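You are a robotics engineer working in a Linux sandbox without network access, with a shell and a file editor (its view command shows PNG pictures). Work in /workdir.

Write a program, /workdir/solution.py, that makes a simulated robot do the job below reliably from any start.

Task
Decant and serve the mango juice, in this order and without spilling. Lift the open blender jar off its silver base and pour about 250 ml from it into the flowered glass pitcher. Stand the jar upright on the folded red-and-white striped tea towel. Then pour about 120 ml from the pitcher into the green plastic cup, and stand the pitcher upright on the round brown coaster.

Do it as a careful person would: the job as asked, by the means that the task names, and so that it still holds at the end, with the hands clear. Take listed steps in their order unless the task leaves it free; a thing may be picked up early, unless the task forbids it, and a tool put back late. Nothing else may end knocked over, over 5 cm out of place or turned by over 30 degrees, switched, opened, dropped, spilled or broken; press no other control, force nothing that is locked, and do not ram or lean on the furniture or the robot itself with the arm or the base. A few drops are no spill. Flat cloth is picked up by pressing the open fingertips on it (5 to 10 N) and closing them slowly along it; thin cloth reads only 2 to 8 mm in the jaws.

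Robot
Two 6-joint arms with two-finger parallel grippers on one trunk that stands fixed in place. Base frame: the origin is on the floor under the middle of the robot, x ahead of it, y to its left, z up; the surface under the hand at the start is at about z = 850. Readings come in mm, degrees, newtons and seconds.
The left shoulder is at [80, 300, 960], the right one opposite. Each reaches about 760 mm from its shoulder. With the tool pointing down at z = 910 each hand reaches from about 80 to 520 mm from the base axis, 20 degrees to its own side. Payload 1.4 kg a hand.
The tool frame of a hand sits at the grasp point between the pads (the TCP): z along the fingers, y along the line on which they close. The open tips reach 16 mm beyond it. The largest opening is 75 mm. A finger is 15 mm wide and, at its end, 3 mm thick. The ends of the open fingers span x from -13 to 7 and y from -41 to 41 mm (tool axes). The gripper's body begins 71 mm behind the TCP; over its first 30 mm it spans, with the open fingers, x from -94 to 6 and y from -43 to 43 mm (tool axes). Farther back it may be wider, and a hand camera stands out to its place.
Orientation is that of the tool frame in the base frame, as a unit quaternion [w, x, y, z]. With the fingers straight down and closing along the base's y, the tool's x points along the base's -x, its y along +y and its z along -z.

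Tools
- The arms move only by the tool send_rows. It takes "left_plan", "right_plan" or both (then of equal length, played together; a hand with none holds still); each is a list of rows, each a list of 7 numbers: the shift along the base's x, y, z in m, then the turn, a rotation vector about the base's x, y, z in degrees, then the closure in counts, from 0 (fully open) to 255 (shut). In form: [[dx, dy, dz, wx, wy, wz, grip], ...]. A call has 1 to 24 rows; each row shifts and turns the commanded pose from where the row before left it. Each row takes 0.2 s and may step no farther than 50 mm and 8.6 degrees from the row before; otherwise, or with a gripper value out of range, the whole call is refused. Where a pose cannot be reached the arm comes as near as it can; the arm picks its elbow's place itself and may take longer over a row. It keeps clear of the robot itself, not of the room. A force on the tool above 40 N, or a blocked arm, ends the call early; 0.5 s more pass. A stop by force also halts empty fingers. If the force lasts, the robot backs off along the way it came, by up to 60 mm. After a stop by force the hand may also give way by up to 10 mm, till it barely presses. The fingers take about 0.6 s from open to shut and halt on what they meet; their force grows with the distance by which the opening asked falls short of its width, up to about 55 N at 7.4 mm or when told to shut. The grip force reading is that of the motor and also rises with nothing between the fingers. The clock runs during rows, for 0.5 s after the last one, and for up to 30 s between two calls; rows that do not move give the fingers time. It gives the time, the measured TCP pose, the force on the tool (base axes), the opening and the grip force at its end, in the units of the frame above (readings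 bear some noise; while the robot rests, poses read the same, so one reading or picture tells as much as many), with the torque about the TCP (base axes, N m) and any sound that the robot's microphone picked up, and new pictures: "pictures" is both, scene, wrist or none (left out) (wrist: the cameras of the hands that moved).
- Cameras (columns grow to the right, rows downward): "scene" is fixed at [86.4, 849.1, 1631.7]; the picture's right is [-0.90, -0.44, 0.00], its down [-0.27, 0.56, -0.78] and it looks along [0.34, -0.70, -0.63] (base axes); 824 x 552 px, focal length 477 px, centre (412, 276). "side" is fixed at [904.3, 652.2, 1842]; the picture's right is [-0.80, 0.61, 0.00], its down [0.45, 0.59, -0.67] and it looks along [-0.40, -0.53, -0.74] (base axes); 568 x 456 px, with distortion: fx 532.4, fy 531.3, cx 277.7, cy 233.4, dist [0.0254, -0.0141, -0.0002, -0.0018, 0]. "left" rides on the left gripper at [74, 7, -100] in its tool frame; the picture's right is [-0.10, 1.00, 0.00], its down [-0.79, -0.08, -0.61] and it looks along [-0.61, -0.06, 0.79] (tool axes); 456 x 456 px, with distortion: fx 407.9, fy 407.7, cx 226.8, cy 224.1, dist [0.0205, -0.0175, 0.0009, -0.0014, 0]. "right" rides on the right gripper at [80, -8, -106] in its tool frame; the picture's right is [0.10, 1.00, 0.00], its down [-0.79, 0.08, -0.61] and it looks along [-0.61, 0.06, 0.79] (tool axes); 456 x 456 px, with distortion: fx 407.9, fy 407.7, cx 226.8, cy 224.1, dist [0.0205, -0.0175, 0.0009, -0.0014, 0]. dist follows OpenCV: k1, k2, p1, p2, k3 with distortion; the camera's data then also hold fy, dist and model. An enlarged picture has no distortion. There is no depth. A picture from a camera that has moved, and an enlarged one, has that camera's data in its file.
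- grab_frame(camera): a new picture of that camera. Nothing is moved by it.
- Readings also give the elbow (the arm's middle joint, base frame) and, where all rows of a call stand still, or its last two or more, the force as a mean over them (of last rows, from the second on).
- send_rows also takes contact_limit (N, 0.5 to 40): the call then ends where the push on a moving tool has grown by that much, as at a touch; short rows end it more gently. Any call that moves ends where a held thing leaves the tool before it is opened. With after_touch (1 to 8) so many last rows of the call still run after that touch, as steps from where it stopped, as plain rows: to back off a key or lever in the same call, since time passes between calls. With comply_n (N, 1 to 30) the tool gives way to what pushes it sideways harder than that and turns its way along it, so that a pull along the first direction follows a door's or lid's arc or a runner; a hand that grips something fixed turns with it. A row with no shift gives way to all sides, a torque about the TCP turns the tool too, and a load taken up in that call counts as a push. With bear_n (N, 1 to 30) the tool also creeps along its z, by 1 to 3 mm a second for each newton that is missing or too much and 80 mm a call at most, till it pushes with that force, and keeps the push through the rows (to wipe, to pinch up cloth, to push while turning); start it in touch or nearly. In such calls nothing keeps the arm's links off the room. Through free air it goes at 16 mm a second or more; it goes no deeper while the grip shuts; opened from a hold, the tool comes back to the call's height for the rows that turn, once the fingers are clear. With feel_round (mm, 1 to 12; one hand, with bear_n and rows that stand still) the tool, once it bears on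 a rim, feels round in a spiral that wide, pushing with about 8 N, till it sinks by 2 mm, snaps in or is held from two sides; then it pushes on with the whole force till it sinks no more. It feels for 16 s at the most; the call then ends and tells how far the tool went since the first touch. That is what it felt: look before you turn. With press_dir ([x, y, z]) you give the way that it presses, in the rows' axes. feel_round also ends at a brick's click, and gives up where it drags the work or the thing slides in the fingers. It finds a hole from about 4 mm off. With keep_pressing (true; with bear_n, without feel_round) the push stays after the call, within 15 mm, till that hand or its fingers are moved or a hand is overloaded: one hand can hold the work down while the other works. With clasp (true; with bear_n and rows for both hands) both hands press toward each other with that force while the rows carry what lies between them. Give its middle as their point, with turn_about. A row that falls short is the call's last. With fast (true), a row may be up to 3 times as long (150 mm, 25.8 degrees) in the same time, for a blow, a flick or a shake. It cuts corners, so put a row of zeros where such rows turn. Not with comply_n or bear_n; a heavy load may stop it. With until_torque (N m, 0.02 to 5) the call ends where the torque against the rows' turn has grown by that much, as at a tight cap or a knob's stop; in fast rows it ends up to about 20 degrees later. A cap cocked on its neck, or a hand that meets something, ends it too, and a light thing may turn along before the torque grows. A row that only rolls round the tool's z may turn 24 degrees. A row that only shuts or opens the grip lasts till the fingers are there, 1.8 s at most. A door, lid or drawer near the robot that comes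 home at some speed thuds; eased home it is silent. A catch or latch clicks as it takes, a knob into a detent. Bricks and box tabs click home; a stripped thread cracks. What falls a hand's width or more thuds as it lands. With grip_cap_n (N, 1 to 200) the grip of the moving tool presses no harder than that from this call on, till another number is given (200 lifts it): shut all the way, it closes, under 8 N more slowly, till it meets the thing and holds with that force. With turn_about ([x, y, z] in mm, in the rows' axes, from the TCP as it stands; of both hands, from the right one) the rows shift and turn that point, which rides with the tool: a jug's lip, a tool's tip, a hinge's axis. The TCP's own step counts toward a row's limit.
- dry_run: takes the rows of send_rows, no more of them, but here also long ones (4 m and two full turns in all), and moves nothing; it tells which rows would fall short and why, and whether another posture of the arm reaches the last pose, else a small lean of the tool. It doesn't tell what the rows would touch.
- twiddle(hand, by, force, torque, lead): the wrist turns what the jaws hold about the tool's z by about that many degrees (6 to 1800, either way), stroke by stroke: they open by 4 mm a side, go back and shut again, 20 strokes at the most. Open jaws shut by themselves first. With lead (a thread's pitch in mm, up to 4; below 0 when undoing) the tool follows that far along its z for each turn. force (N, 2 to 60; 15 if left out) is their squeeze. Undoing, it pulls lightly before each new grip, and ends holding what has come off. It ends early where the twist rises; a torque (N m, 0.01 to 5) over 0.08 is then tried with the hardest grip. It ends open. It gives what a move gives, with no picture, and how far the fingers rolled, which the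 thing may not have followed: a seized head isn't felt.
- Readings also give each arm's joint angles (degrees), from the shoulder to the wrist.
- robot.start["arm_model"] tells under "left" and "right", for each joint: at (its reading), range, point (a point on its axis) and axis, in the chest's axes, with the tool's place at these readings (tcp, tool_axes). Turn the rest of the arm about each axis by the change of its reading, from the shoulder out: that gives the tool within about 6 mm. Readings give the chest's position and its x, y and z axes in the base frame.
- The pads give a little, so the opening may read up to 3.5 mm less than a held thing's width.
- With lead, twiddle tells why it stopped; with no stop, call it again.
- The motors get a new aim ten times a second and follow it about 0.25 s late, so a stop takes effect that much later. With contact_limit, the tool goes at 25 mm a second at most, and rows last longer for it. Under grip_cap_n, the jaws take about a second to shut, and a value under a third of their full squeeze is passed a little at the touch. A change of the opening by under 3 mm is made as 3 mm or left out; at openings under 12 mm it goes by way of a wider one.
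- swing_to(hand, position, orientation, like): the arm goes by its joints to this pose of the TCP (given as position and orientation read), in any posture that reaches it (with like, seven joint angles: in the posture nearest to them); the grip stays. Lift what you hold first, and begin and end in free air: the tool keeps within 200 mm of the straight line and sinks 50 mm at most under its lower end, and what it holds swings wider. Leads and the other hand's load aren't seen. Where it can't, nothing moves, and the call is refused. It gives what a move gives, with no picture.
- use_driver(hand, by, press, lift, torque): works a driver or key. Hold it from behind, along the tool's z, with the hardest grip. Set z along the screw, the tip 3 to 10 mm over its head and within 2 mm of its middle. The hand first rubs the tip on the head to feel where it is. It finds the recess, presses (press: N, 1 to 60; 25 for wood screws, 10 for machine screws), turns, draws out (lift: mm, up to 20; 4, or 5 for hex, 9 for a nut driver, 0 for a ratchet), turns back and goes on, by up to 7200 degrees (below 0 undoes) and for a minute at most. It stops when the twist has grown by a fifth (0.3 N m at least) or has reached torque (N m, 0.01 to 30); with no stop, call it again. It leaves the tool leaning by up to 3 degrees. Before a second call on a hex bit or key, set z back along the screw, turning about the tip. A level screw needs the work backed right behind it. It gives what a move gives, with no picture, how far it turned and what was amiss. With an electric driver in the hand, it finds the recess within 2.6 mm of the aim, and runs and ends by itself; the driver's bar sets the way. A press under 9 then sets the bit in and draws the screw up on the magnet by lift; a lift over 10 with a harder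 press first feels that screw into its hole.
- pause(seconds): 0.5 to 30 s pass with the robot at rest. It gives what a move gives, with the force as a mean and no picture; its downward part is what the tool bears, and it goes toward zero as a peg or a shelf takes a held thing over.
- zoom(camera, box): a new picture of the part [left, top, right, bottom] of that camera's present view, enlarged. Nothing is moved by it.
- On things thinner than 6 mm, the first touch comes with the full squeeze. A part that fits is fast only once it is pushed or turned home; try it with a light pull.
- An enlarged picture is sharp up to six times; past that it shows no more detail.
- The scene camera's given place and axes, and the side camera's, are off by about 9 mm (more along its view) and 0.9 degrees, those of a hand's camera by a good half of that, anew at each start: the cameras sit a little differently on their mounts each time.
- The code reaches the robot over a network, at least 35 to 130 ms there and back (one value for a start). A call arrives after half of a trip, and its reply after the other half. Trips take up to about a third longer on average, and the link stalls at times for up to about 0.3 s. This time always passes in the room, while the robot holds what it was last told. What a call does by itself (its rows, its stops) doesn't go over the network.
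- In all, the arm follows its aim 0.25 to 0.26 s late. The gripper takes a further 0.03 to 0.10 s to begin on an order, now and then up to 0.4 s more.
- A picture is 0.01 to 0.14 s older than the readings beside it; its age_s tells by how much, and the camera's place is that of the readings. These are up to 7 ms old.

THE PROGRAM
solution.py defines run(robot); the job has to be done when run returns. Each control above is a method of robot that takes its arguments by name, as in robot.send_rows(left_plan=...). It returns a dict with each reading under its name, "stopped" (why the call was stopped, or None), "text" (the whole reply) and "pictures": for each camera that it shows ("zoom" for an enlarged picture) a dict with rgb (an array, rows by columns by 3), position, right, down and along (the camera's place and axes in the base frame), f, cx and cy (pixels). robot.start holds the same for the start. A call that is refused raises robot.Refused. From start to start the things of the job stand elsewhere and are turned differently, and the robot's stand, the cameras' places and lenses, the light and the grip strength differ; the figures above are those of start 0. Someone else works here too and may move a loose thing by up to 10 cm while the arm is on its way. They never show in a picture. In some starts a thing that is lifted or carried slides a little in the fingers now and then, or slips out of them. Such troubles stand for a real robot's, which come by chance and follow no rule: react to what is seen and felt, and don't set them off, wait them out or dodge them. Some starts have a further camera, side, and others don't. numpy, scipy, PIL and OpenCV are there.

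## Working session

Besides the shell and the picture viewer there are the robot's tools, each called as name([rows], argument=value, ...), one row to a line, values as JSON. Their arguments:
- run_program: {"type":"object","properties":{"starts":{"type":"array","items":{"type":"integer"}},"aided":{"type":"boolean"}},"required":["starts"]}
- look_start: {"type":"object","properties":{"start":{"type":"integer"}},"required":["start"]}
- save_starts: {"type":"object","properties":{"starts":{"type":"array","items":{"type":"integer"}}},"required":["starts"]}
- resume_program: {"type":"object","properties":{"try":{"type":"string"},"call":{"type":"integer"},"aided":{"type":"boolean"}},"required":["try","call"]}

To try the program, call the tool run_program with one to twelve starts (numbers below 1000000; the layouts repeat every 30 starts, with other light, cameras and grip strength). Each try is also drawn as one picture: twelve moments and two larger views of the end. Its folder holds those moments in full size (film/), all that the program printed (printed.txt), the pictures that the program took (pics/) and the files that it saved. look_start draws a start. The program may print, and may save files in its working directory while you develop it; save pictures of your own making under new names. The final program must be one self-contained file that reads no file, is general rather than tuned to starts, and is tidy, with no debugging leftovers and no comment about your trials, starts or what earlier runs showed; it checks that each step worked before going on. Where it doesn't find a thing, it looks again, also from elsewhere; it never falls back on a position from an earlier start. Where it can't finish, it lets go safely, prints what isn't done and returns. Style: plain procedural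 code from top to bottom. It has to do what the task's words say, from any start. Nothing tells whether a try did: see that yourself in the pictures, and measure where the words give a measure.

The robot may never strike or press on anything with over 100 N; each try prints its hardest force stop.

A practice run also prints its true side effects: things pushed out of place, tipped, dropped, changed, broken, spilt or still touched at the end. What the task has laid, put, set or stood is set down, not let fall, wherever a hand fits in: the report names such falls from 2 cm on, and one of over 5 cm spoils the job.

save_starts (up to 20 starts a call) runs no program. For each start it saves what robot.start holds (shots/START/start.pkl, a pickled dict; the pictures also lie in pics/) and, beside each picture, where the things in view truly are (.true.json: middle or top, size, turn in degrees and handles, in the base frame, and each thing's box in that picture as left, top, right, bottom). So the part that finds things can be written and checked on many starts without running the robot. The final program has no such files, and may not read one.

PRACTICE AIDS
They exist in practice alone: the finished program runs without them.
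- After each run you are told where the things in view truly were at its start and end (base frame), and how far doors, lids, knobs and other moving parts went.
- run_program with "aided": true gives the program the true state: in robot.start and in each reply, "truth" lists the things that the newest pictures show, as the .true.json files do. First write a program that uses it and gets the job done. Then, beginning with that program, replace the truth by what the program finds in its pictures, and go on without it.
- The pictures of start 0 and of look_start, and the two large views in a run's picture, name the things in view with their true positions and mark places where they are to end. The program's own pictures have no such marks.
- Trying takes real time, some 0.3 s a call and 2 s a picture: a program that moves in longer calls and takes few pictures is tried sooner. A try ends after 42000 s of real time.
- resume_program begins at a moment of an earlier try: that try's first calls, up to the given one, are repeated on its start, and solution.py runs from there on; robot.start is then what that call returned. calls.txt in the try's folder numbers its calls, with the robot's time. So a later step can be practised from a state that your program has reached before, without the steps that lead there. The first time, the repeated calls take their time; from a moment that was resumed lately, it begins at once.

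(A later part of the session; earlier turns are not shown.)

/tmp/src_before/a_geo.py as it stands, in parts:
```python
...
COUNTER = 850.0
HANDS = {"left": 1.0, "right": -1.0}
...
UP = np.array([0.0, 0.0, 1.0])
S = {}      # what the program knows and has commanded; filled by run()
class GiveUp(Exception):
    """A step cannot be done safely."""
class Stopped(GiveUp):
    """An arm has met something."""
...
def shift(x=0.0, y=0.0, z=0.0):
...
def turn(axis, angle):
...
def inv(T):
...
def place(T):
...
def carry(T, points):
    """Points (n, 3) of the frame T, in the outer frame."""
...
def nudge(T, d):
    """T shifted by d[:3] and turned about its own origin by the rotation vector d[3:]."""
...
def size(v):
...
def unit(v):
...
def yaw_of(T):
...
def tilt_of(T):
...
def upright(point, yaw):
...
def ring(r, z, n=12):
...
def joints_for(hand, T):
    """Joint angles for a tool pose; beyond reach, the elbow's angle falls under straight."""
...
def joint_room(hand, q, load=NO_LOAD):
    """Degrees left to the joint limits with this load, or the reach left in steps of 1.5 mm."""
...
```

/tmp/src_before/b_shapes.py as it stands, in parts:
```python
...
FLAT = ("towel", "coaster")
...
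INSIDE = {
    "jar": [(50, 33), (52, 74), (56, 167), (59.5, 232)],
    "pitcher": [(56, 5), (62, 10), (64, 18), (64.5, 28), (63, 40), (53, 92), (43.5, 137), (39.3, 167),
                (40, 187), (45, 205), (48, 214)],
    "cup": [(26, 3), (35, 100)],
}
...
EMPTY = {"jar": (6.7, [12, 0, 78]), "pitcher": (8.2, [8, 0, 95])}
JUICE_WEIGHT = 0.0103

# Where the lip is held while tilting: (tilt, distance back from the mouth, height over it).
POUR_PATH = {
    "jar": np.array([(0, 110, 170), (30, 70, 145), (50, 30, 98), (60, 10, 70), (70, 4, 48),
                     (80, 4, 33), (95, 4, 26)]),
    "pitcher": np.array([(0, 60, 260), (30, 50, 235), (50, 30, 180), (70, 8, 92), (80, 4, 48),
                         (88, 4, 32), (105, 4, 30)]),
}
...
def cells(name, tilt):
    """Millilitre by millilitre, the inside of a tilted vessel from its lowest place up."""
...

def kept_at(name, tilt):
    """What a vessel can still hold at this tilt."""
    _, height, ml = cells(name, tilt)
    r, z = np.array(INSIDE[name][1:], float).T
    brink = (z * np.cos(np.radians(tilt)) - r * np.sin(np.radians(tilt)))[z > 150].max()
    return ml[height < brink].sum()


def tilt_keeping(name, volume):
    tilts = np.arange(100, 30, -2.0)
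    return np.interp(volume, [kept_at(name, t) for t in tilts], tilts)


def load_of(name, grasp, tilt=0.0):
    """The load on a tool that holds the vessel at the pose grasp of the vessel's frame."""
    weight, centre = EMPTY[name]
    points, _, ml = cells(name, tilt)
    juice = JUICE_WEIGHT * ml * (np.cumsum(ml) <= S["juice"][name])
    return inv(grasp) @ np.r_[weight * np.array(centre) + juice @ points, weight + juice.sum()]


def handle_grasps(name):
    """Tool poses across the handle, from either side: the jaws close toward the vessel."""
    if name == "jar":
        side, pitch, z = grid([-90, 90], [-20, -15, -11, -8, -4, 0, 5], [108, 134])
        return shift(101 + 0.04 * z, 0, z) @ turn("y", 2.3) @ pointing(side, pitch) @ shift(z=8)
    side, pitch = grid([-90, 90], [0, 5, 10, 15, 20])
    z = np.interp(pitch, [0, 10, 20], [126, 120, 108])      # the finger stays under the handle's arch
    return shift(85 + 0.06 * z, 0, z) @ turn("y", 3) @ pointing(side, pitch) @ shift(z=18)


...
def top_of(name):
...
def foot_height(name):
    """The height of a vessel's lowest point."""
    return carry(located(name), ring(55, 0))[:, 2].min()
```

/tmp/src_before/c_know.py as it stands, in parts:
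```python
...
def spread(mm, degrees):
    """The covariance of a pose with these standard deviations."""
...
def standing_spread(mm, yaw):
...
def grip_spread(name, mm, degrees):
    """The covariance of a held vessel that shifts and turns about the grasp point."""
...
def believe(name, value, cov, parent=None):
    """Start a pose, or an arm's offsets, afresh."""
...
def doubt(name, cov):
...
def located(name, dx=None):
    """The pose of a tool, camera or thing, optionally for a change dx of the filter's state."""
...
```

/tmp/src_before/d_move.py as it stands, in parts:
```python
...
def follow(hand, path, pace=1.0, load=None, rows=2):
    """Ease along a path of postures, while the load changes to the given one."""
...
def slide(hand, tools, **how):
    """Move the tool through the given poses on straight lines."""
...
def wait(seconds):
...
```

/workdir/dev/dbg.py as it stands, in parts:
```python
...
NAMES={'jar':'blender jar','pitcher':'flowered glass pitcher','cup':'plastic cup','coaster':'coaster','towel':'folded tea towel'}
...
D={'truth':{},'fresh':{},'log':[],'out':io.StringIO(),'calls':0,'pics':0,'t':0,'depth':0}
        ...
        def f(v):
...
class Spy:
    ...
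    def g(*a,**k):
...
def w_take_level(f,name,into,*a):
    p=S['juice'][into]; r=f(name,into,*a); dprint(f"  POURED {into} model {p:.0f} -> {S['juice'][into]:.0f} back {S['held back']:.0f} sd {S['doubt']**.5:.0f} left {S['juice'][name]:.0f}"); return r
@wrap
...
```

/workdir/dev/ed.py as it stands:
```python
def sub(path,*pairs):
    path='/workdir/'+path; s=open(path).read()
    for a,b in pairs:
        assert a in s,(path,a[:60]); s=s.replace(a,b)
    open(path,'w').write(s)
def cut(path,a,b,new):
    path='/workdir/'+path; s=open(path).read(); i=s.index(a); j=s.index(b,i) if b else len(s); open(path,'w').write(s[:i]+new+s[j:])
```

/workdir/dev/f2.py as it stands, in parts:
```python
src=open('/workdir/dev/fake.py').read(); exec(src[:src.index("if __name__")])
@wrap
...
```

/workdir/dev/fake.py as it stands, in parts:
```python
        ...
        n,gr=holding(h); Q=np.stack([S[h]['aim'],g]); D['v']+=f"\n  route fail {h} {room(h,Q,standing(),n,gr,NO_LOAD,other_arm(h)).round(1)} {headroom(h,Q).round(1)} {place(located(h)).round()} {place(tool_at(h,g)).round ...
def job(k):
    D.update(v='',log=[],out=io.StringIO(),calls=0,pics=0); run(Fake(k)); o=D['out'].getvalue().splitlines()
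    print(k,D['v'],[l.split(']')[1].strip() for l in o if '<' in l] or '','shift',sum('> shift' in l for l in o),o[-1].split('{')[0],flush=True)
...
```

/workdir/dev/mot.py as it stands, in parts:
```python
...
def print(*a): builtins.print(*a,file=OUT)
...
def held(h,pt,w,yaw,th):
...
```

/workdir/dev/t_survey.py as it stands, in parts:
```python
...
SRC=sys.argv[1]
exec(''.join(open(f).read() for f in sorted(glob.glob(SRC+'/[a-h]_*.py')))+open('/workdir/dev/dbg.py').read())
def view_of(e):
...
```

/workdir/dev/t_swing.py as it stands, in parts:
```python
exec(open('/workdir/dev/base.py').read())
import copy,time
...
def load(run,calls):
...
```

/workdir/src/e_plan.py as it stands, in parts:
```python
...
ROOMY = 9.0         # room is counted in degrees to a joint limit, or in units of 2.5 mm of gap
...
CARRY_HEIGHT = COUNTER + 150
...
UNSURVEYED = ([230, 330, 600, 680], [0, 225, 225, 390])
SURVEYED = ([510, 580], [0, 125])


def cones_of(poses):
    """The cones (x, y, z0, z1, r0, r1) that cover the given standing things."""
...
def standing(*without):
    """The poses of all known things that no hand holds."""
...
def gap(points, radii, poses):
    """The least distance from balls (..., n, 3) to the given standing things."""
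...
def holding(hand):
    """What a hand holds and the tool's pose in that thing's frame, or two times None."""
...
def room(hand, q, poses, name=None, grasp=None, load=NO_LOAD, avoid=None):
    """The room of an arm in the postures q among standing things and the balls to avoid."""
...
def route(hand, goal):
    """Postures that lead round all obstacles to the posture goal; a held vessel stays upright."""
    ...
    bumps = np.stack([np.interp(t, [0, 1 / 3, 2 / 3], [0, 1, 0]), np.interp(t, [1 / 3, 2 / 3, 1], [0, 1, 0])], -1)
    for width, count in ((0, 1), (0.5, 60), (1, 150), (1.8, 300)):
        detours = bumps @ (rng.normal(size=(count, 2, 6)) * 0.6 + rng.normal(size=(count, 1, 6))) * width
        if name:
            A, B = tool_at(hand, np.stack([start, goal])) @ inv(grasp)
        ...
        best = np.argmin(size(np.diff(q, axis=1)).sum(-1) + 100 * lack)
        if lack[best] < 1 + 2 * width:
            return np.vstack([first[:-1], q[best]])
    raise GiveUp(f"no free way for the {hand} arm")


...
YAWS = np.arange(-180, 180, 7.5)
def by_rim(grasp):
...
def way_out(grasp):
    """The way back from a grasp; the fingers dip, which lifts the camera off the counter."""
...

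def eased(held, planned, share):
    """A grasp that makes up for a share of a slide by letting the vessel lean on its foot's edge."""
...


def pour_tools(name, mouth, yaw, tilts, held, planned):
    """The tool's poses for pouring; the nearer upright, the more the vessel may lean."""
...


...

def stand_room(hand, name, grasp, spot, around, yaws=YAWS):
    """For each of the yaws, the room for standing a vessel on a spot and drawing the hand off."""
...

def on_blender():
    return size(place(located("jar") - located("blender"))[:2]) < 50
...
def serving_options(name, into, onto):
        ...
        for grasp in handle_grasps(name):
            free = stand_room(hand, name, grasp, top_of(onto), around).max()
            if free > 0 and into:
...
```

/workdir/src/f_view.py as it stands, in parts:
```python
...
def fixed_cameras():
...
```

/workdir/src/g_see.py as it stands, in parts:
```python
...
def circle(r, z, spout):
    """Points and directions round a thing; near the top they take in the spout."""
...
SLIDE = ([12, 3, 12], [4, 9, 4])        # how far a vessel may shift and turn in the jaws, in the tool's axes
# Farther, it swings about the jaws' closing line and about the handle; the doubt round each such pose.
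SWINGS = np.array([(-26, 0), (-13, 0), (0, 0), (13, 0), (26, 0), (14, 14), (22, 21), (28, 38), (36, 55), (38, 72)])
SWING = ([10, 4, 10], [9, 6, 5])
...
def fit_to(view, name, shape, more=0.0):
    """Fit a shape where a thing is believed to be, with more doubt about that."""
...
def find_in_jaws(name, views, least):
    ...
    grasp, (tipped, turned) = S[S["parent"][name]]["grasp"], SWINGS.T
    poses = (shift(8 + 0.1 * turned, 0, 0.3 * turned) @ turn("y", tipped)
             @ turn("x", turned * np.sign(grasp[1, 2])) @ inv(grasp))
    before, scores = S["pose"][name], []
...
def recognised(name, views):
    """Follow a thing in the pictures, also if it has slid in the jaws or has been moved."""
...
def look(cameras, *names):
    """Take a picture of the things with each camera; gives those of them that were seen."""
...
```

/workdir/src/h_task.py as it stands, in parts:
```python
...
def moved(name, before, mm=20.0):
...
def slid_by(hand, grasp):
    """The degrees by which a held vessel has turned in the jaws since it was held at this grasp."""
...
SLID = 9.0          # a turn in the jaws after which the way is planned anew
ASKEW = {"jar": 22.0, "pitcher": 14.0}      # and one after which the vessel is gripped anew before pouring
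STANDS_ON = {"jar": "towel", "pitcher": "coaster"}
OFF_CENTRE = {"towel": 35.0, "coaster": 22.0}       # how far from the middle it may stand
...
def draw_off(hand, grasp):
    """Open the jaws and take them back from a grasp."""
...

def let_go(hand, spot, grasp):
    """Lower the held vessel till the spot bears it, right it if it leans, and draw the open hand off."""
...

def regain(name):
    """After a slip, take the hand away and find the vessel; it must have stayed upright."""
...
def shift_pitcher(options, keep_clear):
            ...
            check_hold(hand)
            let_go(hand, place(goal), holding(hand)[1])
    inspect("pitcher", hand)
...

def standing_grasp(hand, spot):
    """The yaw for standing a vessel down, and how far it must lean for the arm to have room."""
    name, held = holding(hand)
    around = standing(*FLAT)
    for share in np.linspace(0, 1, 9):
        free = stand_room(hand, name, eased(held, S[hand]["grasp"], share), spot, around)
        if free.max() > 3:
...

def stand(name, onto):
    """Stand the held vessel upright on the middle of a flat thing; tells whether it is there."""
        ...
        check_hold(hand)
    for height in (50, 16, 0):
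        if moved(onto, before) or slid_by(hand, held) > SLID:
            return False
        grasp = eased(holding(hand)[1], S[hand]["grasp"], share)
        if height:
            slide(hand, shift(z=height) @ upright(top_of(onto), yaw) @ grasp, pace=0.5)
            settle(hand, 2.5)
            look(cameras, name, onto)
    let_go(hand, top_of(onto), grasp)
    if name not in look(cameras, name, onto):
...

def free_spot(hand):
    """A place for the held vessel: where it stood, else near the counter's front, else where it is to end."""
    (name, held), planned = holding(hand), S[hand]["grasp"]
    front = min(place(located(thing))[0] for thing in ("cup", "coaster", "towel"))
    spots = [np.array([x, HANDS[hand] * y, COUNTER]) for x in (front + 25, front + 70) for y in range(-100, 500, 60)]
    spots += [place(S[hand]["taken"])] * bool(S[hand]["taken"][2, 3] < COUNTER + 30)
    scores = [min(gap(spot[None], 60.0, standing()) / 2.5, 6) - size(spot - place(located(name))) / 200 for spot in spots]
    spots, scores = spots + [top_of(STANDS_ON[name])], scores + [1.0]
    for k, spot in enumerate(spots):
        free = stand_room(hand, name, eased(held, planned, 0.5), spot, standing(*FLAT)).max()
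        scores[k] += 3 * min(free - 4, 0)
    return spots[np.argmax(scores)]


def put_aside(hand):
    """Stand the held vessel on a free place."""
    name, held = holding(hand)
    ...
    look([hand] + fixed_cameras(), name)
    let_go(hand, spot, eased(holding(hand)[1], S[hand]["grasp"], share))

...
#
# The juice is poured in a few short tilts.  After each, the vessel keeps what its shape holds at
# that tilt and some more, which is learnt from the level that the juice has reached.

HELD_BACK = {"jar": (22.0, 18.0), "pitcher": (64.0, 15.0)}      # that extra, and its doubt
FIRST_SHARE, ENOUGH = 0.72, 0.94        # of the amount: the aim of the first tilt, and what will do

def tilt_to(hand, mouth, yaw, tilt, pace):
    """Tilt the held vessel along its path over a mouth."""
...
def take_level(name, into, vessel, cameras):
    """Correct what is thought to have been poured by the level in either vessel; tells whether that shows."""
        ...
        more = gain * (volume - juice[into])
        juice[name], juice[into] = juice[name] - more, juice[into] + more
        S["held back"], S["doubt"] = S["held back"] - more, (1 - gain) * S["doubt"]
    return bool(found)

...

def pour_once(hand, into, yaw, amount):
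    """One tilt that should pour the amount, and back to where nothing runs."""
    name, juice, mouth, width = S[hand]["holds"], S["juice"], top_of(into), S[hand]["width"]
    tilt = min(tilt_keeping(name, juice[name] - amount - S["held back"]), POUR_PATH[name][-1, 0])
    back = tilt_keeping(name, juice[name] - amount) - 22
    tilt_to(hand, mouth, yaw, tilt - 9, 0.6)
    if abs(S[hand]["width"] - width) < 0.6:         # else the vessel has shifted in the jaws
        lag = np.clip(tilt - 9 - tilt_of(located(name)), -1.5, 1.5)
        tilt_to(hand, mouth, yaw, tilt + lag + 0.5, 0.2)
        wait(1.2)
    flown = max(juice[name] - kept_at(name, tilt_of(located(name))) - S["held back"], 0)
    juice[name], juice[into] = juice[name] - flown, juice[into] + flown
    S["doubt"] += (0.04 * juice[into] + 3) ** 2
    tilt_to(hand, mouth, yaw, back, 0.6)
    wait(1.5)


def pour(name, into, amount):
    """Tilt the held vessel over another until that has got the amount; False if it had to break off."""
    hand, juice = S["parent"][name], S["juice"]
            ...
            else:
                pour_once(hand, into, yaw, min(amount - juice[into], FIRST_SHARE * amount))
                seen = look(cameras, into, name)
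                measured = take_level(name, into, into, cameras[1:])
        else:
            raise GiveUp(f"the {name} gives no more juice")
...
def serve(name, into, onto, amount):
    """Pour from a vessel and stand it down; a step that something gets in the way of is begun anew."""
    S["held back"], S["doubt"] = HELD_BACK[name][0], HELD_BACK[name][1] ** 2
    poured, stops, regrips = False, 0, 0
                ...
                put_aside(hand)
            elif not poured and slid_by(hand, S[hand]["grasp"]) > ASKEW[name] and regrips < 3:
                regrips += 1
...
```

```bash
cd /workdir && export OMP_NUM_THREADS=1 && cp -r src /workdir/src_026 && cat > /tmp/e.py <<'E'
import sys; sys.path.insert(0,'/workdir/dev')
from ed import *
cut('src/b_shapes.py','def kept_at','def load_of','''def kept_at(name, tilt):
    """What a vessel can still hold at this tilt."""
    points, height, ml = cells(name, tilt)
    r, z = np.array([circle for circle in INSIDE[name] if circle[1] > 150]).T
    brinks = z * np.cos(np.radians(tilt)) - r * np.sin(np.radians(tilt))
    return ml[(height < brinks.max()) & (points[:, 2] < z[brinks.argmax()])].sum()


def tilt_keeping(name, volume):
    tilts = np.arange(101, 50, -2.0)
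    return np.interp(max(volume, 2), [kept_at(name, tilt) for tilt in tilts], tilts)


''')
sub('src/b_shapes.py',
 ('JUICE_WEIGHT = 0.0103\n','JUICE_WEIGHT = 0.0103\nFOOT = 55.0         # the radius on which either vessel stands\nDEPTH = {"jar": 8.0, "pitcher": 18.0}       # how far behind the TCP the jaws pinch the handle\n'),
 ('@ shift(z=8)','@ shift(z=DEPTH[name])'),('@ shift(z=18)','@ shift(z=DEPTH[name])'),('ring(55, 0)','ring(FOOT, 0)'))
cut('src/e_plan.py','def eased','def pour_tools','''def leaning(held, planned, share):
    """A vessel on the edge of its foot, leaning so as to make up for a share of its slide in the jaws."""
    up = held[:3, :3] @ planned[2, :3]
    edge = -FOOT * unit(up * [1, 1, 0])
    lean = np.degrees(np.arccos(min(up[2], 1))) * unit(np.cross(up, UP))
    return nudge(shift(*edge), np.multiply.outer(share, np.r_[0, 0, 0, lean])) @ shift(*-edge)


def eased(held, planned, share):
    """The tool's pose at such a leaning vessel, in the frame in which that would stand upright."""
    return leaning(held, planned, share) @ held


def way_down(name, held, planned, share):
    """Tool poses that let a leaning vessel turn in the jaws till it stands on its foot."""
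    leans = leaning(held, planned, share * np.linspace(1, 0, 5))
    pinch = place(leans @ held @ shift(z=-DEPTH[name]))
    return shift(*(pinch - pinch[0]).T) @ leans[0] @ held


''')
cut('src/e_plan.py','def stand_room','def on_blender','''def stand_room(hand, name, held, planned, share, spot, around):
    """For each of YAWS, the room for standing a vessel on a spot and drawing the hand off."""
    down, way = upright(spot, YAWS[:, None]), way_down(name, held, planned, share)
    q = joints_for(hand, shift(z=np.array([0, 60, CARRY_HEIGHT - spot[2]])) @ down @ way[0])
    free = np.minimum(room(hand, q, around, name, held), joint_room(hand, q, load_of(name, held)) + 10)
    leaving = room(hand, joints_for(hand, down @ way_out(way[-1])[::4]), around)
    return np.minimum(free.min(-1), leaving.min(-1)) + 1


def best_yaw(free, near):
    """The one of YAWS with enough room that is the least turn away from the yaw near."""
    turned = np.abs((YAWS - near + 180) % 360 - 180)
    k = np.argmax(np.minimum(free, 2 * ROOMY) - turned / 30)
    if free[k] < -2:
        raise GiveUp("the place is out of reach or too crowded")
    return YAWS[k]


''')
sub('src/e_plan.py',('stand_room(hand, name, grasp, top_of(onto), around)','stand_room(hand, name, grasp, grasp, 0, top_of(onto), around)'))
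sub('src/g_see.py',
 ('SWINGS = np.array([(-26, 0), (-13, 0), (0, 0), (13, 0), (26, 0), (14, 14), (22, 21), (28, 38), (36, 55), (38, 72)])',
  'SWINGS = np.array([(-22, -25), (-14, -14), (-26, 0), (-13, 0), (0, 0), (13, 0), (26, 0),\n                   (14, 14), (22, 21), (28, 38), (36, 55), (38, 72), (42, 88)])'),
 ('''    poses = (shift(8 + 0.1 * turned, 0, 0.3 * turned) @ turn("y", tipped)
             @ turn("x", turned * np.sign(grasp[1, 2])) @ inv(grasp))''',
  '''    poses = (shift(7 * np.minimum(abs(turned) / 30, 1), 0, -DEPTH[name]) @ turn("y", tipped)
             @ turn("x", turned * np.sign(grasp[1, 2])) @ shift(z=DEPTH[name]) @ inv(grasp))'''))
cut('src/h_task.py','def let_go','def regain','''def let_go(hand, spot, share):
    """Lower the held vessel till the spot bears it, right it if it leans, and draw the open hand off."""
    arm = S[hand]
    (name, held), load = holding(hand), arm["load"]
    way = way_down(name, held, arm["grasp"], share)
    down = upright(spot, yaw_of(located(hand) @ inv(way[0])))
    slide(hand, shift(z=-6) @ down @ way[0], pace=0.15)
    for part in (0.65, 0.3, 0):
        follow(hand, arm["aim"], load=part * load, rows=4)
    if foot_height(name) < spot[2] + 25 and tilt_of(located(name)) > 10:
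        arm["options"] = {"grip_cap_n": 12}
        slide(hand, down @ way, pace=0.15)
        S["pose"][name] = inv(way[-1])
        doubt(name, grip_spread(name, *SLIDE))
        look([hand] + fixed_cameras(), name)
    if foot_height(name) > spot[2] + 25 or tilt_of(located(name)) > 20:
        arm["options"] = {"grip_cap_n": 200}
        slide(hand, shift(z=50) @ down @ way[0], pace=0.15, load=load)
        raise Stopped(f"the {name} does not come down on its place")
    T = located(name)
    believe(name, upright([*place(T)[:2], spot[2]], yaw_of(T)), standing_spread(10, 8) + spread([0, 0, 2], 0))
    draw_off(hand, way[-1])


''')
sub('src/h_task.py',('let_go(hand, place(goal), holding(hand)[1])','let_go(hand, place(goal), 0)'),
 ('let_go(hand, top_of(onto), grasp)','let_go(hand, top_of(onto), share)'),
 ('let_go(hand, spot, eased(holding(hand)[1], S[hand]["grasp"], share))','let_go(hand, spot, share)'),
 ('''    for height in (50, 16, 0):
        if moved(onto, before) or slid_by(hand, held) > SLID:
            return False
        grasp = eased(holding(hand)[1], S[hand]["grasp"], share)
        if height:
''','''    for height in (50, 16, 0):
        if moved(onto, before) or slid_by(hand, held) > SLID:
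            return False
        if height:
            grasp = eased(holding(hand)[1], S[hand]["grasp"], share)
'''),
 ('stand_room(hand, name, eased(held, planned, 0.5), spot, standing(*FLAT)).max()','stand_room(hand, name, held, planned, leeway(hand).mean(), spot, standing(*FLAT)).max()'),
 ('standing_grasp(hand','standing_plan(hand'),
 ('''    name, held = holding(hand)
    spot = free_spot(hand)
''','''    name, held = holding(hand)
    follow(hand, S[hand]["aim"], load=load_of(name, held), rows=8)
    spot = free_spot(hand)
'''))
cut('src/h_task.py','def standing_plan','def stand(','''def leeway(hand):
    """The shares of its slide by which the held vessel may lean; one that has swung far stays as it hangs."""
    swung = tilt_of(leaning(holding(hand)[1], S[hand]["grasp"], 1)) > SWUNG
    return np.ones(1) if swung else np.linspace(0, 1, 9)


def standing_plan(hand, spot):
    """The yaw for standing a vessel down, and the share by which it must lean for the arm to have room."""
    (name, held), planned = holding(hand), S[hand]["grasp"]
    for share in leeway(hand):
        free = stand_room(hand, name, held, planned, share, spot, standing(*FLAT))
        if free.max() > 3:
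            break
    return best_yaw(free, yaw_of(located(hand) @ inv(eased(held, planned, share)))), share


''')
sub('src/h_task.py',('STANDS_ON = {','SWUNG = 24.0        # and one after which it is gripped anew in any case\nSTANDS_ON = {'),
 ('elif not poured and slid_by(hand, S[hand]["grasp"]) > ASKEW[name] and regrips < 3:','elif slid_by(hand, S[hand]["grasp"]) > (SWUNG if poured else ASKEW[name]) and regrips < 3:'),
 ('''# The juice is poured in a few short tilts.  After each, the vessel keeps what its shape holds at
# that tilt and some more, which is learnt from the level that the juice has reached.

HELD_BACK = {"jar": (22.0, 18.0), "pitcher": (64.0, 15.0)}      # that extra, and its doubt
''','''# The juice is poured in a few short tilts.  After each, the vessel keeps what its shape holds at a
# somewhat smaller tilt.  That difference is learnt from the level that the juice has reached.

LATE = {"jar": 1.1, "pitcher": 3.4}         # the difference to begin with
DOUBT = {"jar": 18.0, "pitcher": 15.0}      # the error that it may make in a volume
SHORT = {"jar": 0.6, "pitcher": 0.0}        # how far a tilt is aimed beyond what is wanted
'''),
 ('''        juice[name], juice[into] = juice[name] - more, juice[into] + more
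        S["held back"], S["doubt"] = S["held back"] - more, (1 - gain) * S["doubt"]
''','''        S["late"] += tilt_keeping(name, juice[name]) - tilt_keeping(name, juice[name] - more)
        juice[name], juice[into], S["doubt"] = juice[name] - more, juice[into] + more, (1 - gain) * S["doubt"]
'''),
 ('S["held back"], S["doubt"] = HELD_BACK[name][0], HELD_BACK[name][1] ** 2','S["late"], S["doubt"] = LATE[name], DOUBT[name] ** 2'),
 ('''                pour_once(hand, into, yaw, min(amount - juice[into], FIRST_SHARE * amount))
                seen = look(cameras, into, name)
                measured = take_level(name, into, into, cameras[1:])
''','''                flown = pour_once(hand, into, yaw, min(amount - juice[into], FIRST_SHARE * amount))
                seen = look(cameras, into, name)
                measured = take_level(name, into, into, cameras[1:]) or not flown
'''))
cut('src/h_task.py','def pour_once','def pour(','''def pour_once(hand, into, yaw, amount):
    """One tilt that should pour the amount, and back to where nothing runs; gives what should have flown."""
    name, juice, mouth, width = S[hand]["holds"], S["juice"], top_of(into), S[hand]["width"]
    brink = tilt_keeping(name, juice[name] - amount)
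    tilt = min(brink + S["late"], POUR_PATH[name][-1, 0])
    tilt_to(hand, mouth, yaw, tilt - 9, 0.6)
    if abs(S[hand]["width"] - width) < 0.6:         # else the vessel has shifted in the jaws
        lag = np.clip(tilt - 9 - tilt_of(located(name)), -1.5, 1.5)
        tilt_to(hand, mouth, yaw, tilt + lag + SHORT[name], 0.2)
        wait(1.2)
    flown = max(juice[name] - kept_at(name, tilt_of(located(name)) - S["late"]), 0)
    juice[name], juice[into] = juice[name] - flown, juice[into] + flown
    S["doubt"] += (0.04 * juice[into] + 3) ** 2
    tilt_to(hand, mouth, yaw, brink - 22, 0.6)
    wait(1.5)
    return flown


''')
sub('dev/dbg.py',("back {S['held back']:.0f}","late {S['late']:.1f}"))
E
python3 /tmp/e.py && cat > /tmp/t.py <<'E'
__name__='x'
exec(open('/workdir/dev/t_swing.py').read())
for run,calls in (('026_start50',[324]),('026_start50',[324,325]),('026_start50',[324,325,326]),('026_start50',[328,329,330,331]),('013_start0',[294,295,296]),('013_start0',[311,312,313]),('013_start0',[327,328,329]),('013_start10',[260,261,262]),('013_start10',[266,267,268]),('013_start12',[106,107])):
    views,tr=load(run,calls); h=[h for h in HANDS if S[h]['holds']][0]; name=S[h]['holds']
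    t=time.time(); r=recognised(name,views); t=time.time()-t
    d=Rotation.from_matrix((S['pose'][name]@S[h]['grasp'])[:3,:3]).as_euler('YZX',degrees=True)
    print(run,calls,r,'rot',d,'tilt',tilt_of(located(name)).round(),'centre',carry(located(name),[[16.5,0,108]] if name=='pitcher' else [[24,0,116]])[0].round(),[(x['tilt'],x['centre']) for x in tr if x['name']==NAMES[name]],[(v['camera'][:2],round(f['score']),round(float(f['share']),2)) for v in views for f in [fit_to(v,name,name)]],f'{t:.1f}s')
E
python3 /tmp/t.py
```

```text
026_start50 [324] False rot [ 0.1 -0.4  0.9] tilt 4.0 centre [ 578.  190. 1111.] [(44, [623.0, 139.0, 1054.0])] [('ri', -16, 0.06)] 1.5s
026_start50 [324, 325] True rot [41.5 -1.7 84.5] tilt 44.0 centre [ 628.  141. 1059.] [(44, [623.0, 139.0, 1054.0])] [('ri', 0, 0.57), ('sc', 28, 0.78)] 4.5s
026_start50 [324, 325, 326] True rot [41.5 -1.5 84.1] tilt 44.0 centre [ 626.  142. 1056.] [(44, [623.0, 139.0, 1054.0])] [('ri', 2, 0.59), ('sc', 27, 0.78), ('si', 14, 0.65)] 6.5s
026_start50 [328, 329, 330, 331] True rot [41.6 -1.5 84.2] tilt 44.0 centre [ 626.  142. 1058.] [(44, [623.0, 140.0, 1056.0])] [('le', 2, 0.54), ('ri', 0, 0.55), ('sc', 25, 0.73), ('si', 13, 0.62)] 8.0s
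013_start0 [294, 295, 296] True rot [38.1 -0.6 65.9] tilt 40.0 centre [ 586.   78. 1047.] [(40, [583.0, 90.0, 1052.0])] [('ri', -6, 0.56), ('sc', 22, 0.69), ('si', 2, 0.7)] 5.8s
013_start0 [311, 312, 313] True rot [40.3 -1.7 69.9] tilt 40.0 centre [ 477. -382. 1072.] [(40, [494.0, -377.0, 1064.0])] [('ri', 2, 0.6), ('le', 11, 0.68), ('sc', -12, 0.43)] 8.0s
013_start0 [327, 328, 329] True rot [28.2 -1.9 33.6] tilt 69.0 centre [ 479. -372. 1079.] [(68, [486.0, -370.0, 1076.0])] [('ri', 11, 0.68), ('le', 6, 0.58), ('sc', -8, 0.34)] 7.0s
013_start10 [260, 261, 262] True rot [ 15.1   3.5 -17.2] tilt 16.0 centre [461.  11. 977.] [(16, [465.0, 5.0, 976.0])] [('le', 10, 0.76), ('sc', -4, 0.52), ('si', 13, 0.69)] 5.7s
013_start10 [266, 267, 268] True rot [ 33.2  -3.8 -78.6] tilt 40.0 centre [ 506.   -8. 1049.] [(40, [514.0, -13.0, 1047.0])] [('le', 10, 0.69), ('sc', -2, 0.53), ('si', 15, 0.72)] 7.2s
013_start12 [106, 107] True rot [-14.6   3.7   1.7] tilt 13.0 centre [ 722.  177. 1140.] [(13, [721.0, 174.0, 1137.0])] [('le', 5, 0.81), ('sc', 38, 0.77)] 0.6s
```

```bash
cd /workdir && export OMP_NUM_THREADS=1 && python3 - <<'E'
import sys; sys.path.insert(0,'/workdir/dev')
from ed import *
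sub('dev/fake.py',('def job(k):','''@wrap
def w_check_hold(f,h):
    sw=os.environ.get('SWING'); st=[x.name for x in traceback.extract_stack()]
    if sw:
        name,where,tipped,turned=sw.split(','); tipped,turned=float(tipped),float(turned)
        if S[h]['holds']==name and where in st and 'SW' not in D['v'] and not by_rim(S[h]['grasp']):
            D['v']+=' SW'; g=S[h]['grasp']
            S['pose'][name]=shift(7*min(abs(turned)/30,1),0,-DEPTH[name])@turn('y',tipped)@turn('x',turned*np.sign(g[1,2]))@shift(z=DEPTH[name])@inv(g)
    return f(h)
@wrap
def w_let_go(f,h,spot,share):
    n=S[h]['holds']; t=tilt_of(located(n)); f(h,spot,share)
    if share: D['v']+=f" [down {n} share {share:.2f} tilt {t:.0f} off {size(place(located(n))-spot):.0f}]"
def job(k):'''))
E
time python3 dev/fake.py $(seq 0 29) 2>&1 | cut -c1-260
```

```text
0  | r v1.00 el21 d487 | r v0.97 el25 d479 | l v1.00 el49 d420 LO sc62 le18 si39 | l v0.99 el25 d334  shift 1 [335 t344] cpu 8 real 8 pics 198 
1  | l v0.95 el22 d523 | l v0.87 el24 d373 | l v1.00 el33 d483 LO sc80 le53 si56 | l v1.00 el25 d438  shift 1 [335 t329] cpu 8 real 8 pics 198 
2  | r v0.99 el22 d545 | r v1.00 el25 d489 | l v0.94 el29 d506 LO sc80 le62 si3 | l v0.97 el18 d402  shift 0 [282 t279] cpu 7 real 7 pics 170 
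3  | r v0.98 el22 d509 | r v0.96 el25 d536 | r v1.00 el57 d436 LO sc33 ri3 si38 | r v1.00 el25 d418  shift 0 [280 t282] cpu 7 real 7 pics 170 
4  | r v1.00 el22 d558 | r v0.99 el25 d480 | l v0.98 el62 d431 LO sc40 le3 si40 | l v1.00 el25 d324  shift 0 [292 t289] cpu 7 real 7 pics 176 
5  | r v0.90 el22 d458 | r v1.00 el25 d551 | r v1.00 el60 d410 LO sc3 ri3 si27 | r v1.00 el25 d417  shift 0 [287 t290] cpu 7 real 7 pics 172 
6  | r v0.99 el23 d499 | r v0.96 el25 d494 | r v1.00 el57 d373 LO sc29 ri3 si3 | r v1.00 el25 d424  shift 1 [332 t332] cpu 8 real 8 pics 197 
7  | r v0.99 el22 d520 | r v0.97 el25 d493 | r v0.99 el62 d397 LO sc52 ri3 si24 | r v1.00 el25 d382  shift 1 [332 t323] cpu 8 real 8 pics 197 
9  | r v0.98 el22 d512 | r v0.97 el24 d420 | r v0.98 el61 d361 LO sc40 ri3 si48 | r v1.00 el25 d409  shift 1 [335 t331] cpu 8 real 8 pics 198 
8  | l v0.93 el22 d477 | l v0.72 el16 d373 | l v0.89 el28 d554 LO sc3 le64 si80 | l v1.00 el19 d393  shift 1 [332 t324] cpu 9 real 9 pics 196 
10  | r v0.99 el22 d496 | r v0.99 el25 d520 | r v1.00 el61 d388 LO sc80 ri3 si72 | r v1.00 el25 d445  shift 0 [286 t286] cpu 7 real 7 pics 173 
11  | r v0.99 el21 d519 | r v1.00 el25 d495 | l v1.00 el57 d462 LO sc13 le3 si42 | l v1.00 el25 d387  shift 1 [334 t335] cpu 8 real 8 pics 197 
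12  | r v1.00 el22 d493 | r v0.99 el25 d480 | r v1.00 el62 d389 LO sc3 ri3 si80 | r v1.00 el25 d425  shift 0 [289 t304] cpu 7 real 7 pics 173 
13 
   tight right -0.4 0.0 {'cup': 151, 'jar': 190, 'pitcher': -1, 'blender': 184, 'glass 0': 65, 'glass 1': 93, 'glass 2': 163, 'glass 3': 274} arm 487 [-0. -0.  1.  2.  4.  6. 10. 13. 17. 20. 20. 19. 17. 16. 15. 14.] ['shift_pitcher', 'inspect', 'close_look', '
14  | r v0.99 el21 d496 | r v1.00 el25 d482 | r v1.00 el60 d356 LO sc50 ri3 si46 | r v1.00 el25 d416  shift 1 [333 t336] cpu 9 real 9 pics 196 
15  | r v0.99 el22 d530 | r v1.00 el24 d537 | r v1.00 el62 d422 LO sc62 ri3 si3 | r v1.00 el25 d425  shift 0 [288 t284] cpu 7 real 7 pics 173 
17  | r v0.97 el21 d520 | r v1.00 el25 d530 | r v1.00 el63 d385 LO sc80 ri3 si56 | r v1.00 el25 d432  shift 1 [326 t329] cpu 8 real 8 pics 192 
16  | r v0.98 el22 d475 | r v0.99 el25 d450 | l v1.00 el59 d445 LO sc14 le3 si20 | l v1.00 el25 d338  shift 1 [338 t324] cpu 8 real 8 pics 200 
19  | r v0.93 el23 d430 | r v1.00 el25 d504 | r v1.00 el62 d392 LO sc15 ri3 si8 | r v1.00 el25 d422  shift 1 [332 t314] cpu 8 real 8 pics 197 
18  | r v0.96 el22 d480 | r v1.00 el25 d436 | l v1.00 el60 d382 LO sc50 le3 si27 | l v1.00 el25 d384  shift 1 [340 t341] cpu 8 real 8 pics 201 
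20  | r v1.00 el22 d538 | r v0.96 el24 d458 | l v1.00 el41 d390 LO sc16 le34 si80 | l v0.97 el24 d360  shift 1 [336 t319] cpu 8 real 8 pics 200 
21  | r v0.99 el22 d517 | r v1.00 el24 d492 | r v0.98 el60 d430 LO sc64 ri3 si3 | r v1.00 el25 d376  shift 0 [283 t288] cpu 8 real 8 pics 170 
22  | l v0.94 el22 d521 | l v0.83 el7 d363 | l v0.98 el29 d487 LO sc3 le60 si47 | l v0.98 el18 d405  shift 0 [284 t278] cpu 8 real 8 pics 173 
23  | l v0.95 el22 d504 | l Falsev0.00 el46 d346 | r v0.98 el53 d397 LO sc3 ri3 si24 | r v1.00 el26 d353  shift 1 [325 t327] cpu 9 real 9 pics 190 
24  | r v0.98 el22 d500 | r v1.00 el24 d452 | r v1.00 el44 d383 LO sc41 ri28 si16 | r v1.00 el25 d388  shift 0 [285 t292] cpu 8 real 8 pics 173 
25  | r v0.99 el22 d527 | r v0.96 el25 d473 | l v0.99 el63 d409 LO sc45 le3 si63 | l v1.00 el26 d383  shift 0 [289 t283] cpu 7 real 7 pics 176 
26  | r v0.99 el22 d489 | r v0.99 el25 d483 | r v1.00 el61 d367 LO sc54 ri3 si52 | r v1.00 el25 d372  shift 1 [334 t335] cpu 8 real 8 pics 196 
27  | r v0.99 el21 d536 | r v1.00 el23 d534 | r v0.77 el-3 d458 LO sc15 ri80 si32 | r v0.97 el18 d432  shift 0 [289 t296] cpu 7 real 7 pics 175 
28  | r v0.99 el22 d535 | r v0.99 el24 d505 | l v1.00 el62 d388 LO sc56 le3 si54 | l v0.99 el25 d322  shift 1 [337 t334] cpu 8 real 8 pics 199 
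29  | l v0.93 el23 d540 | l v0.92 el24 d447 | l v1.00 el31 d535 LO sc3 le58 si36 | l v1.00 el25 d399  shift 1 [341 t337] cpu 9 real 9 pics 201 
real	1m59.304s
user	3m50.546s
sys	0m3.790s
```

```bash
cd /workdir && export OMP_NUM_THREADS=1 && SWING=pitcher,raise_clear,42,85 python3 dev/fake.py $(seq 0 29) 2>&1 | sed -E 's/ \| [lr] [^ ]*v[0-9.]+ el-?[0-9]+ d[0-9]+//g' | cut -c1-330
```

```text
1  SW [down pitcher share 1.00 tilt 54 off 0] LO sc80 le50 si56  shift 1 [393 t395] cpu 9 real 9 pics 229 
0  SW [down pitcher share 1.00 tilt 45 off 0] LO sc62 ri64 si39  shift 1 [394 t406] cpu 10 real 10 pics 228 
2  SW [down pitcher share 1.00 tilt 49 off 0] LO sc64 ri53 si3  shift 0 [344 t347] cpu 8 real 8 pics 204 
3  SW [down pitcher share 1.00 tilt 49 off 0] LO sc33 le60 si36  shift 0 [341 t347] cpu 9 real 9 pics 201 
4  SW [down pitcher share 1.00 tilt 49 off 0] LO sc40 le3 si40  shift 0 [351 t358] cpu 8 real 8 pics 207 
5  SW [down pitcher share 1.00 tilt 45 off 0] LO sc3 le59 si80  shift 0 [347 t356] cpu 8 real 8 pics 203 
7  SW [down pitcher share 1.00 tilt 49 off 0] LO sc52 le12 si24  shift 1 [398 t396] cpu 9 real 9 pics 231 
Stopped: no free way for the right arm. Not done: stand the pitcher on the coaster.
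The right arm stays where it is: no free way for the right arm.
6  SW [down pitcher share 1.00 tilt 49 off 0]
  route fail right [13.6 14.3] [52.4 43.3] [ 290. -430. 1230.] [ 217.  -48. 1002.] ['serve', 'pour', 'watch_pour', 'move_to_look']
  route fail right [13.6 16. ] [52.4 41.5] [ 290. -430. 1230.] [204. -44. 987.] ['serve', 'pour', 'watch_pour', 'move_to_look']
  route fail right [13.6 13.7] [52.4 38. ] [ 290. -430. 1230.] [229. -29. 980.] ['serve', 'pour', 'watch_pour', 'move_to_look'] LO sc20 ri80 si3
  route fail right [13.5 13.6] [37.8 52.4] [215. -54. 982.] [ 290. -430. 1230.] ['serve', 'stand', 'rest', 'travel']
  route fail right [13.5 13.6] [37.8 52.4] [215. -54. 982.] [ 290. -430. 1230.] ['run', 'wind_up', 'rest', 'travel'] ["<! stand GiveUp('no free way for the right arm')"] shift 1 [378 t403] cpu 12 real 12 pics 215 
8  SW [down pitcher share 1.00 tilt 49 off 0] LO sc3 le62 si80  shift 1 [386 t387] cpu 10 real 10 pics 222 
9  SW [down pitcher share 1.00 tilt 49 off 0] LO sc46 ri3 si48  shift 2 [448 t445] cpu 10 real 10 pics 257 
10  SW [down pitcher share 1.00 tilt 49 off 0] LO sc80 le58 si80  shift 0 [343 t353] cpu 8 real 8 pics 201 
11  SW [down pitcher share 1.00 tilt 54 off 0] LO sc13 le3 si42  shift 1 [388 t397] cpu 9 real 9 pics 225 
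12  SW [down pitcher share 1.00 tilt 54 off 0]
   tight left -4.8 33.7 {'cup': -12, 'jar': 210, 'blender': 175, 'glass 0': 162, 'glass 1': 252, 'glass 2': 368, 'glass 3': 494} arm 354 [-3. -3. -3. -3. -4. -4. -4. -5. -0.  4.  8. 11. 14. 17. 19.] ['job', 'run', 'serve', 'raise_clear', 'slide'] LO sc3 ri6 si22  shift 0 [355 t374] cpu 9 real 9 pics 207 
13 
   tight right -0.4 0.0 {'cup': 151, 'jar': 190, 'pitcher': -1, 'blender': 184, 'glass 0': 65, 'glass 1': 93, 'glass 2': 163, 'glass 3': 274} arm 487 [-0. -0.  1.  2.  4.  6. 10. 13. 17. 20. 20. 19. 17. 16. 15. 14.] ['shift_pitcher', 'inspect', 'close_look', 'move_to_look', 'go'] SW [down pitcher share 1.00 tilt 49 off 0]
   tight left -1.5 21.6 {'cup': -4, 'jar': 168, 'blender': 184, 'glass 0': 157, 'glass 1': 251, 'glass 2': 364, 'glass 3': 487} arm 315 [ 1.  1.  0. -0. -0. -1. -1. -1.  3.  7. 11. 14. 17. 19.] ['job', 'run', 'serve', 'raise_clear', 'slide'] LO sc54 ri32 si63  shift 1 [390 t392] cpu 9 real 9 pics 226 
14  SW [down pitcher share 1.00 tilt 59 off 0]
  route fail left [13.6 18.2] [52.4 29.5] [ 290.  430. 1230.] [180. -71. 982.] ['serve', 'pour', 'watch_pour', 'move_to_look'] LO sc50 le80 si46  shift 1 [387 t397] cpu 11 real 11 pics 223 
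15  SW [down pitcher share 1.00 tilt 49 off 0] LO sc37 le61 si3  shift 0 [349 t359] cpu 8 real 8 pics 204 
16  SW [down pitcher share 1.00 tilt 49 off 0] LO sc14 le3 si20  shift 1 [394 t394] cpu 9 real 9 pics 228 
17  SW [down pitcher share 1.00 tilt 49 off 0] LO sc40 le67 si56  shift 1 [389 t394] cpu 9 real 9 pics 225 
19  SW [down pitcher share 1.00 tilt 54 off 0] LO sc15 ri3 si8  shift 2 [440 t426] cpu 10 real 10 pics 253 
18  SW [down pitcher share 1.00 tilt 54 off 0] LO sc50 le3 si27  shift 2 [448 t458] cpu 10 real 10 pics 256 
20  SW [down pitcher share 1.00 tilt 45 off 0] LO sc16 ri70 si11  shift 1 [396 t402] cpu 8 real 8 pics 227 
21  SW [down pitcher share 1.00 tilt 49 off 0] LO sc64 le59 si3  shift 0 [344 t362] cpu 9 real 9 pics 200 
22  SW [down pitcher share 1.00 tilt 49 off 0] LO sc3 le63 si68  shift 0 [346 t344] cpu 8 real 8 pics 204 
23  SW [down pitcher share 1.00 tilt 49 off 0] LO sc3 le69 si24  shift 1 [390 t409] cpu 10 real 10 pics 224 
24  SW [down pitcher share 1.00 tilt 49 off 0] LO sc45 le58 si16  shift 0 [343 t359] cpu 9 real 9 pics 201 
25  SW [down pitcher share 1.00 tilt 49 off 0] LO sc45 ri40 si63  shift 0 [349 t350] cpu 8 real 8 pics 207 
27  SW [down pitcher share 1.00 tilt 54 off 0] LO sc15 ri80 si32  shift 0 [349 t362] cpu 8 real 8 pics 207 
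26  SW [down pitcher share 1.00 tilt 49 off 0] LO sc52 ri3 si52  shift 2 [443 t453] cpu 10 real 10 pics 251 
28  SW [down pitcher share 1.00 tilt 54 off 0] LO sc56 ri44 si54  shift 1 [394 t410] cpu 9 real 9 pics 226 
29  SW [down pitcher share 1.00 tilt 54 off 0] LO sc3 le54 si36  shift 2 [447 t435] cpu 10 real 10 pics 256 
```

```bash
cd /workdir && export OMP_NUM_THREADS=1 && cat > /tmp/e.py <<'E'
import sys; sys.path.insert(0,'/workdir/dev')
from ed import *
sub('src/e_plan.py',
('''    for width, count in ((0, 1), (0.5, 60), (1, 150), (1.8, 300)):
        detours = bumps @ (rng.normal(size=(count, 2, 6)) * 0.6 + rng.normal(size=(count, 1, 6))) * width
''','''    kept = np.zeros((1, 2, 6))
    for width, count, tolerance in SEARCH_ROUNDS:
        knots = (rng.normal(size=(count, 2, 6)) * 0.6 + rng.normal(size=(count, 1, 6))) * width
        knots = np.vstack([kept, knots + kept * (width < 0.9)])
        detours = bumps @ knots
'''),
('''        if lack[best] < 1 + 2 * width:
            return np.vstack([first[:-1], q[best]])
''','''        if lack[best] < tolerance:
            return np.vstack([first[:-1], q[best]])
        kept = knots[best][None]
'''),
('SURVEYED = ([510, 580], [0, 125])\n','''SURVEYED = ([510, 580], [0, 125])
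# Random detours: how wide, how many, and how much room the best may lack.  Narrow ones vary the best so far.
SEARCH_ROUNDS = ((0, 0, 1), (0.5, 60, 2), (1, 150, 2.5), (0.5, 100, 3), (1.8, 300, 3.5), (0.6, 200, 4), (0.3, 200, 6))
'''))
cut('src/h_task.py','def free_spot','def put_aside','''def free_spot(hand):
    """A place for the held vessel: where it stood or near the counter's front, else where it is to end."""
    (name, held), planned, taken = holding(hand), S[hand]["grasp"], place(S[hand]["taken"])
    front = min(place(located(thing))[0] for thing in ("cup", "coaster", "towel"))
    spots = [np.array([x, HANDS[hand] * y, COUNTER]) for x in (front + 25, front + 70) for y in range(-100, 500, 40)]
    choices = [(spot, standing(), 0) for spot in spots + [taken] * bool(taken[2] < COUNTER + 3)]
    choices.append((top_of(STANDS_ON[name]), standing(STANDS_ON[name]), 4))
    scores = []
    for spot, around, reluctance in choices:
        free = min(stand_room(hand, name, held, planned, leeway(hand).mean(), spot, standing(*FLAT)).max(),
                   gap(spot + np.outer([0, 90], UP), 70.0, around) / 2.5)
        scores.append(3 * min(free - 6, 0) - size(spot - place(located(name))) / 200 - reluctance)
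    return choices[np.argmax(scores)][0]


''')
E
python3 /tmp/e.py; SWING=pitcher,raise_clear,42,85 python3 dev/fake.py $(seq 0 29) 2>&1 | sed -E 's/ \| [lr] [^ ]*v[0-9.]+ el-?[0-9]+ d[0-9]+//g' | cut -c1-330
```

```text
1  SW [down pitcher share 1.00 tilt 54 off 0] LO sc80 le45 si56  shift 1 [394 t394] cpu 9 real 9 pics 229 
0  SW [down pitcher share 1.00 tilt 45 off 0] LO sc62 ri40 si39  shift 1 [394 t393] cpu 9 real 10 pics 228 
2  SW [down pitcher share 1.00 tilt 49 off 0] LO sc64 ri64 si3  shift 0 [344 t350] cpu 9 real 9 pics 204 
3  SW [down pitcher share 1.00 tilt 49 off 0] LO sc33 le59 si36  shift 0 [337 t350] cpu 9 real 9 pics 198 
4  SW [down pitcher share 1.00 tilt 49 off 0] LO sc40 le3 si40  shift 0 [347 t362] cpu 8 real 8 pics 203 
5  SW [down pitcher share 1.00 tilt 45 off 0] LO sc3 le61 si80  shift 0 [349 t362] cpu 9 real 9 pics 204 
7  SW [down pitcher share 1.00 tilt 49 off 0] LO sc52 le8 si24  shift 1 [395 t400] cpu 10 real 10 pics 228 
6  SW [down pitcher share 1.00 tilt 49 off 0] LO sc20 ri80 si3  shift 1 [401 t416] cpu 12 real 12 pics 231 
8  SW [down pitcher share 1.00 tilt 49 off 0] LO sc3 le61 si80  shift 1 [387 t374] cpu 10 real 10 pics 226 
9  SW [down pitcher share 1.00 tilt 49 off 0] LO sc46 ri3 si48  shift 2 [445 t438] cpu 11 real 11 pics 256 
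10  SW [down pitcher share 1.00 tilt 49 off 0] LO sc80 le59 si80  shift 0 [343 t353] cpu 9 real 9 pics 201 
11  SW [down pitcher share 1.00 tilt 54 off 0] LO sc13 le60 si42  shift 1 [390 t413] cpu 11 real 11 pics 222 
12  SW [down pitcher share 1.00 tilt 54 off 0] LO sc3 ri3 si80  shift 0 [347 t356] cpu 8 real 8 pics 205 
13  SW [down pitcher share 1.00 tilt 49 off 0] LO sc80 ri3 si63  shift 1 [395 t401] cpu 9 real 9 pics 228 
14  SW [down pitcher share 1.00 tilt 59 off 0] LO sc50 le80 si46  shift 1 [393 t413] cpu 12 real 12 pics 225 
15  SW [down pitcher share 1.00 tilt 49 off 0] LO sc37 le67 si3  shift 0 [344 t358] cpu 9 real 9 pics 201 
17  SW [down pitcher share 1.00 tilt 49 off 0] LO sc40 le69 si56  shift 1 [392 t396] cpu 9 real 9 pics 226 
16  SW [down pitcher share 1.00 tilt 49 off 0] LO sc14 ri72 si20  shift 1 [394 t389] cpu 11 real 12 pics 229 
18  SW [down pitcher share 1.00 tilt 54 off 0] LO sc50 le3 si27  shift 1 [395 t403] cpu 9 real 9 pics 229 
19  SW [down pitcher share 1.00 tilt 54 off 0] LO sc15 ri3 si8  shift 2 [442 t427] cpu 10 real 10 pics 255 
21  SW [down pitcher share 1.00 tilt 49 off 0] LO sc64 ri45 si3  shift 0 [346 t346] cpu 8 real 8 pics 205 
20  SW [down pitcher share 1.00 tilt 45 off 0] LO sc16 ri80 si11  shift 1 [393 t411] cpu 11 real 12 pics 224 
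22  SW [down pitcher share 1.00 tilt 49 off 0] LO sc3 le63 si68  shift 0 [342 t349] cpu 9 real 9 pics 201 
23 
   tight left -0.2 13.6 {'cup': 500, 'jar': 129, 'pitcher': 500, 'blender': 500, 'glass 0': 500, 'glass 1': 500, 'glass 2': 500, 'glass 3': 500} arm 9 [16. 16. 16. 16. 15. 14. 11.  8.  5.  3.  1. -0. -0.  0.  0.  1.  2.] ['serve', 'stand', 'rest', 'travel', 'go'] SW [down pitcher share 1.00 tilt 49 off 0] LO sc3 le62 si24  shift
24  SW [down pitcher share 1.00 tilt 49 off 0] LO sc41 le60 si16  shift 0 [343 t359] cpu 10 real 10 pics 200 
25  SW [down pitcher share 1.00 tilt 49 off 0] LO sc45 ri42 si63  shift 0 [345 t349] cpu 8 real 8 pics 204 
26  SW [down pitcher share 1.00 tilt 49 off 0] LO sc52 ri3 si52  shift 2 [443 t449] cpu 10 real 10 pics 252 
27  SW [down pitcher share 1.00 tilt 54 off 0] LO sc15 ri80 si32  shift 0 [349 t351] cpu 8 real 8 pics 207 
28  SW [down pitcher share 1.00 tilt 54 off 0] LO sc56 ri50 si54  shift 1 [397 t411] cpu 9 real 9 pics 229 
29  SW [down pitcher share 1.00 tilt 54 off 0] LO sc3 le58 si36  shift 1 [394 t394] cpu 9 real 10 pics 229 
```

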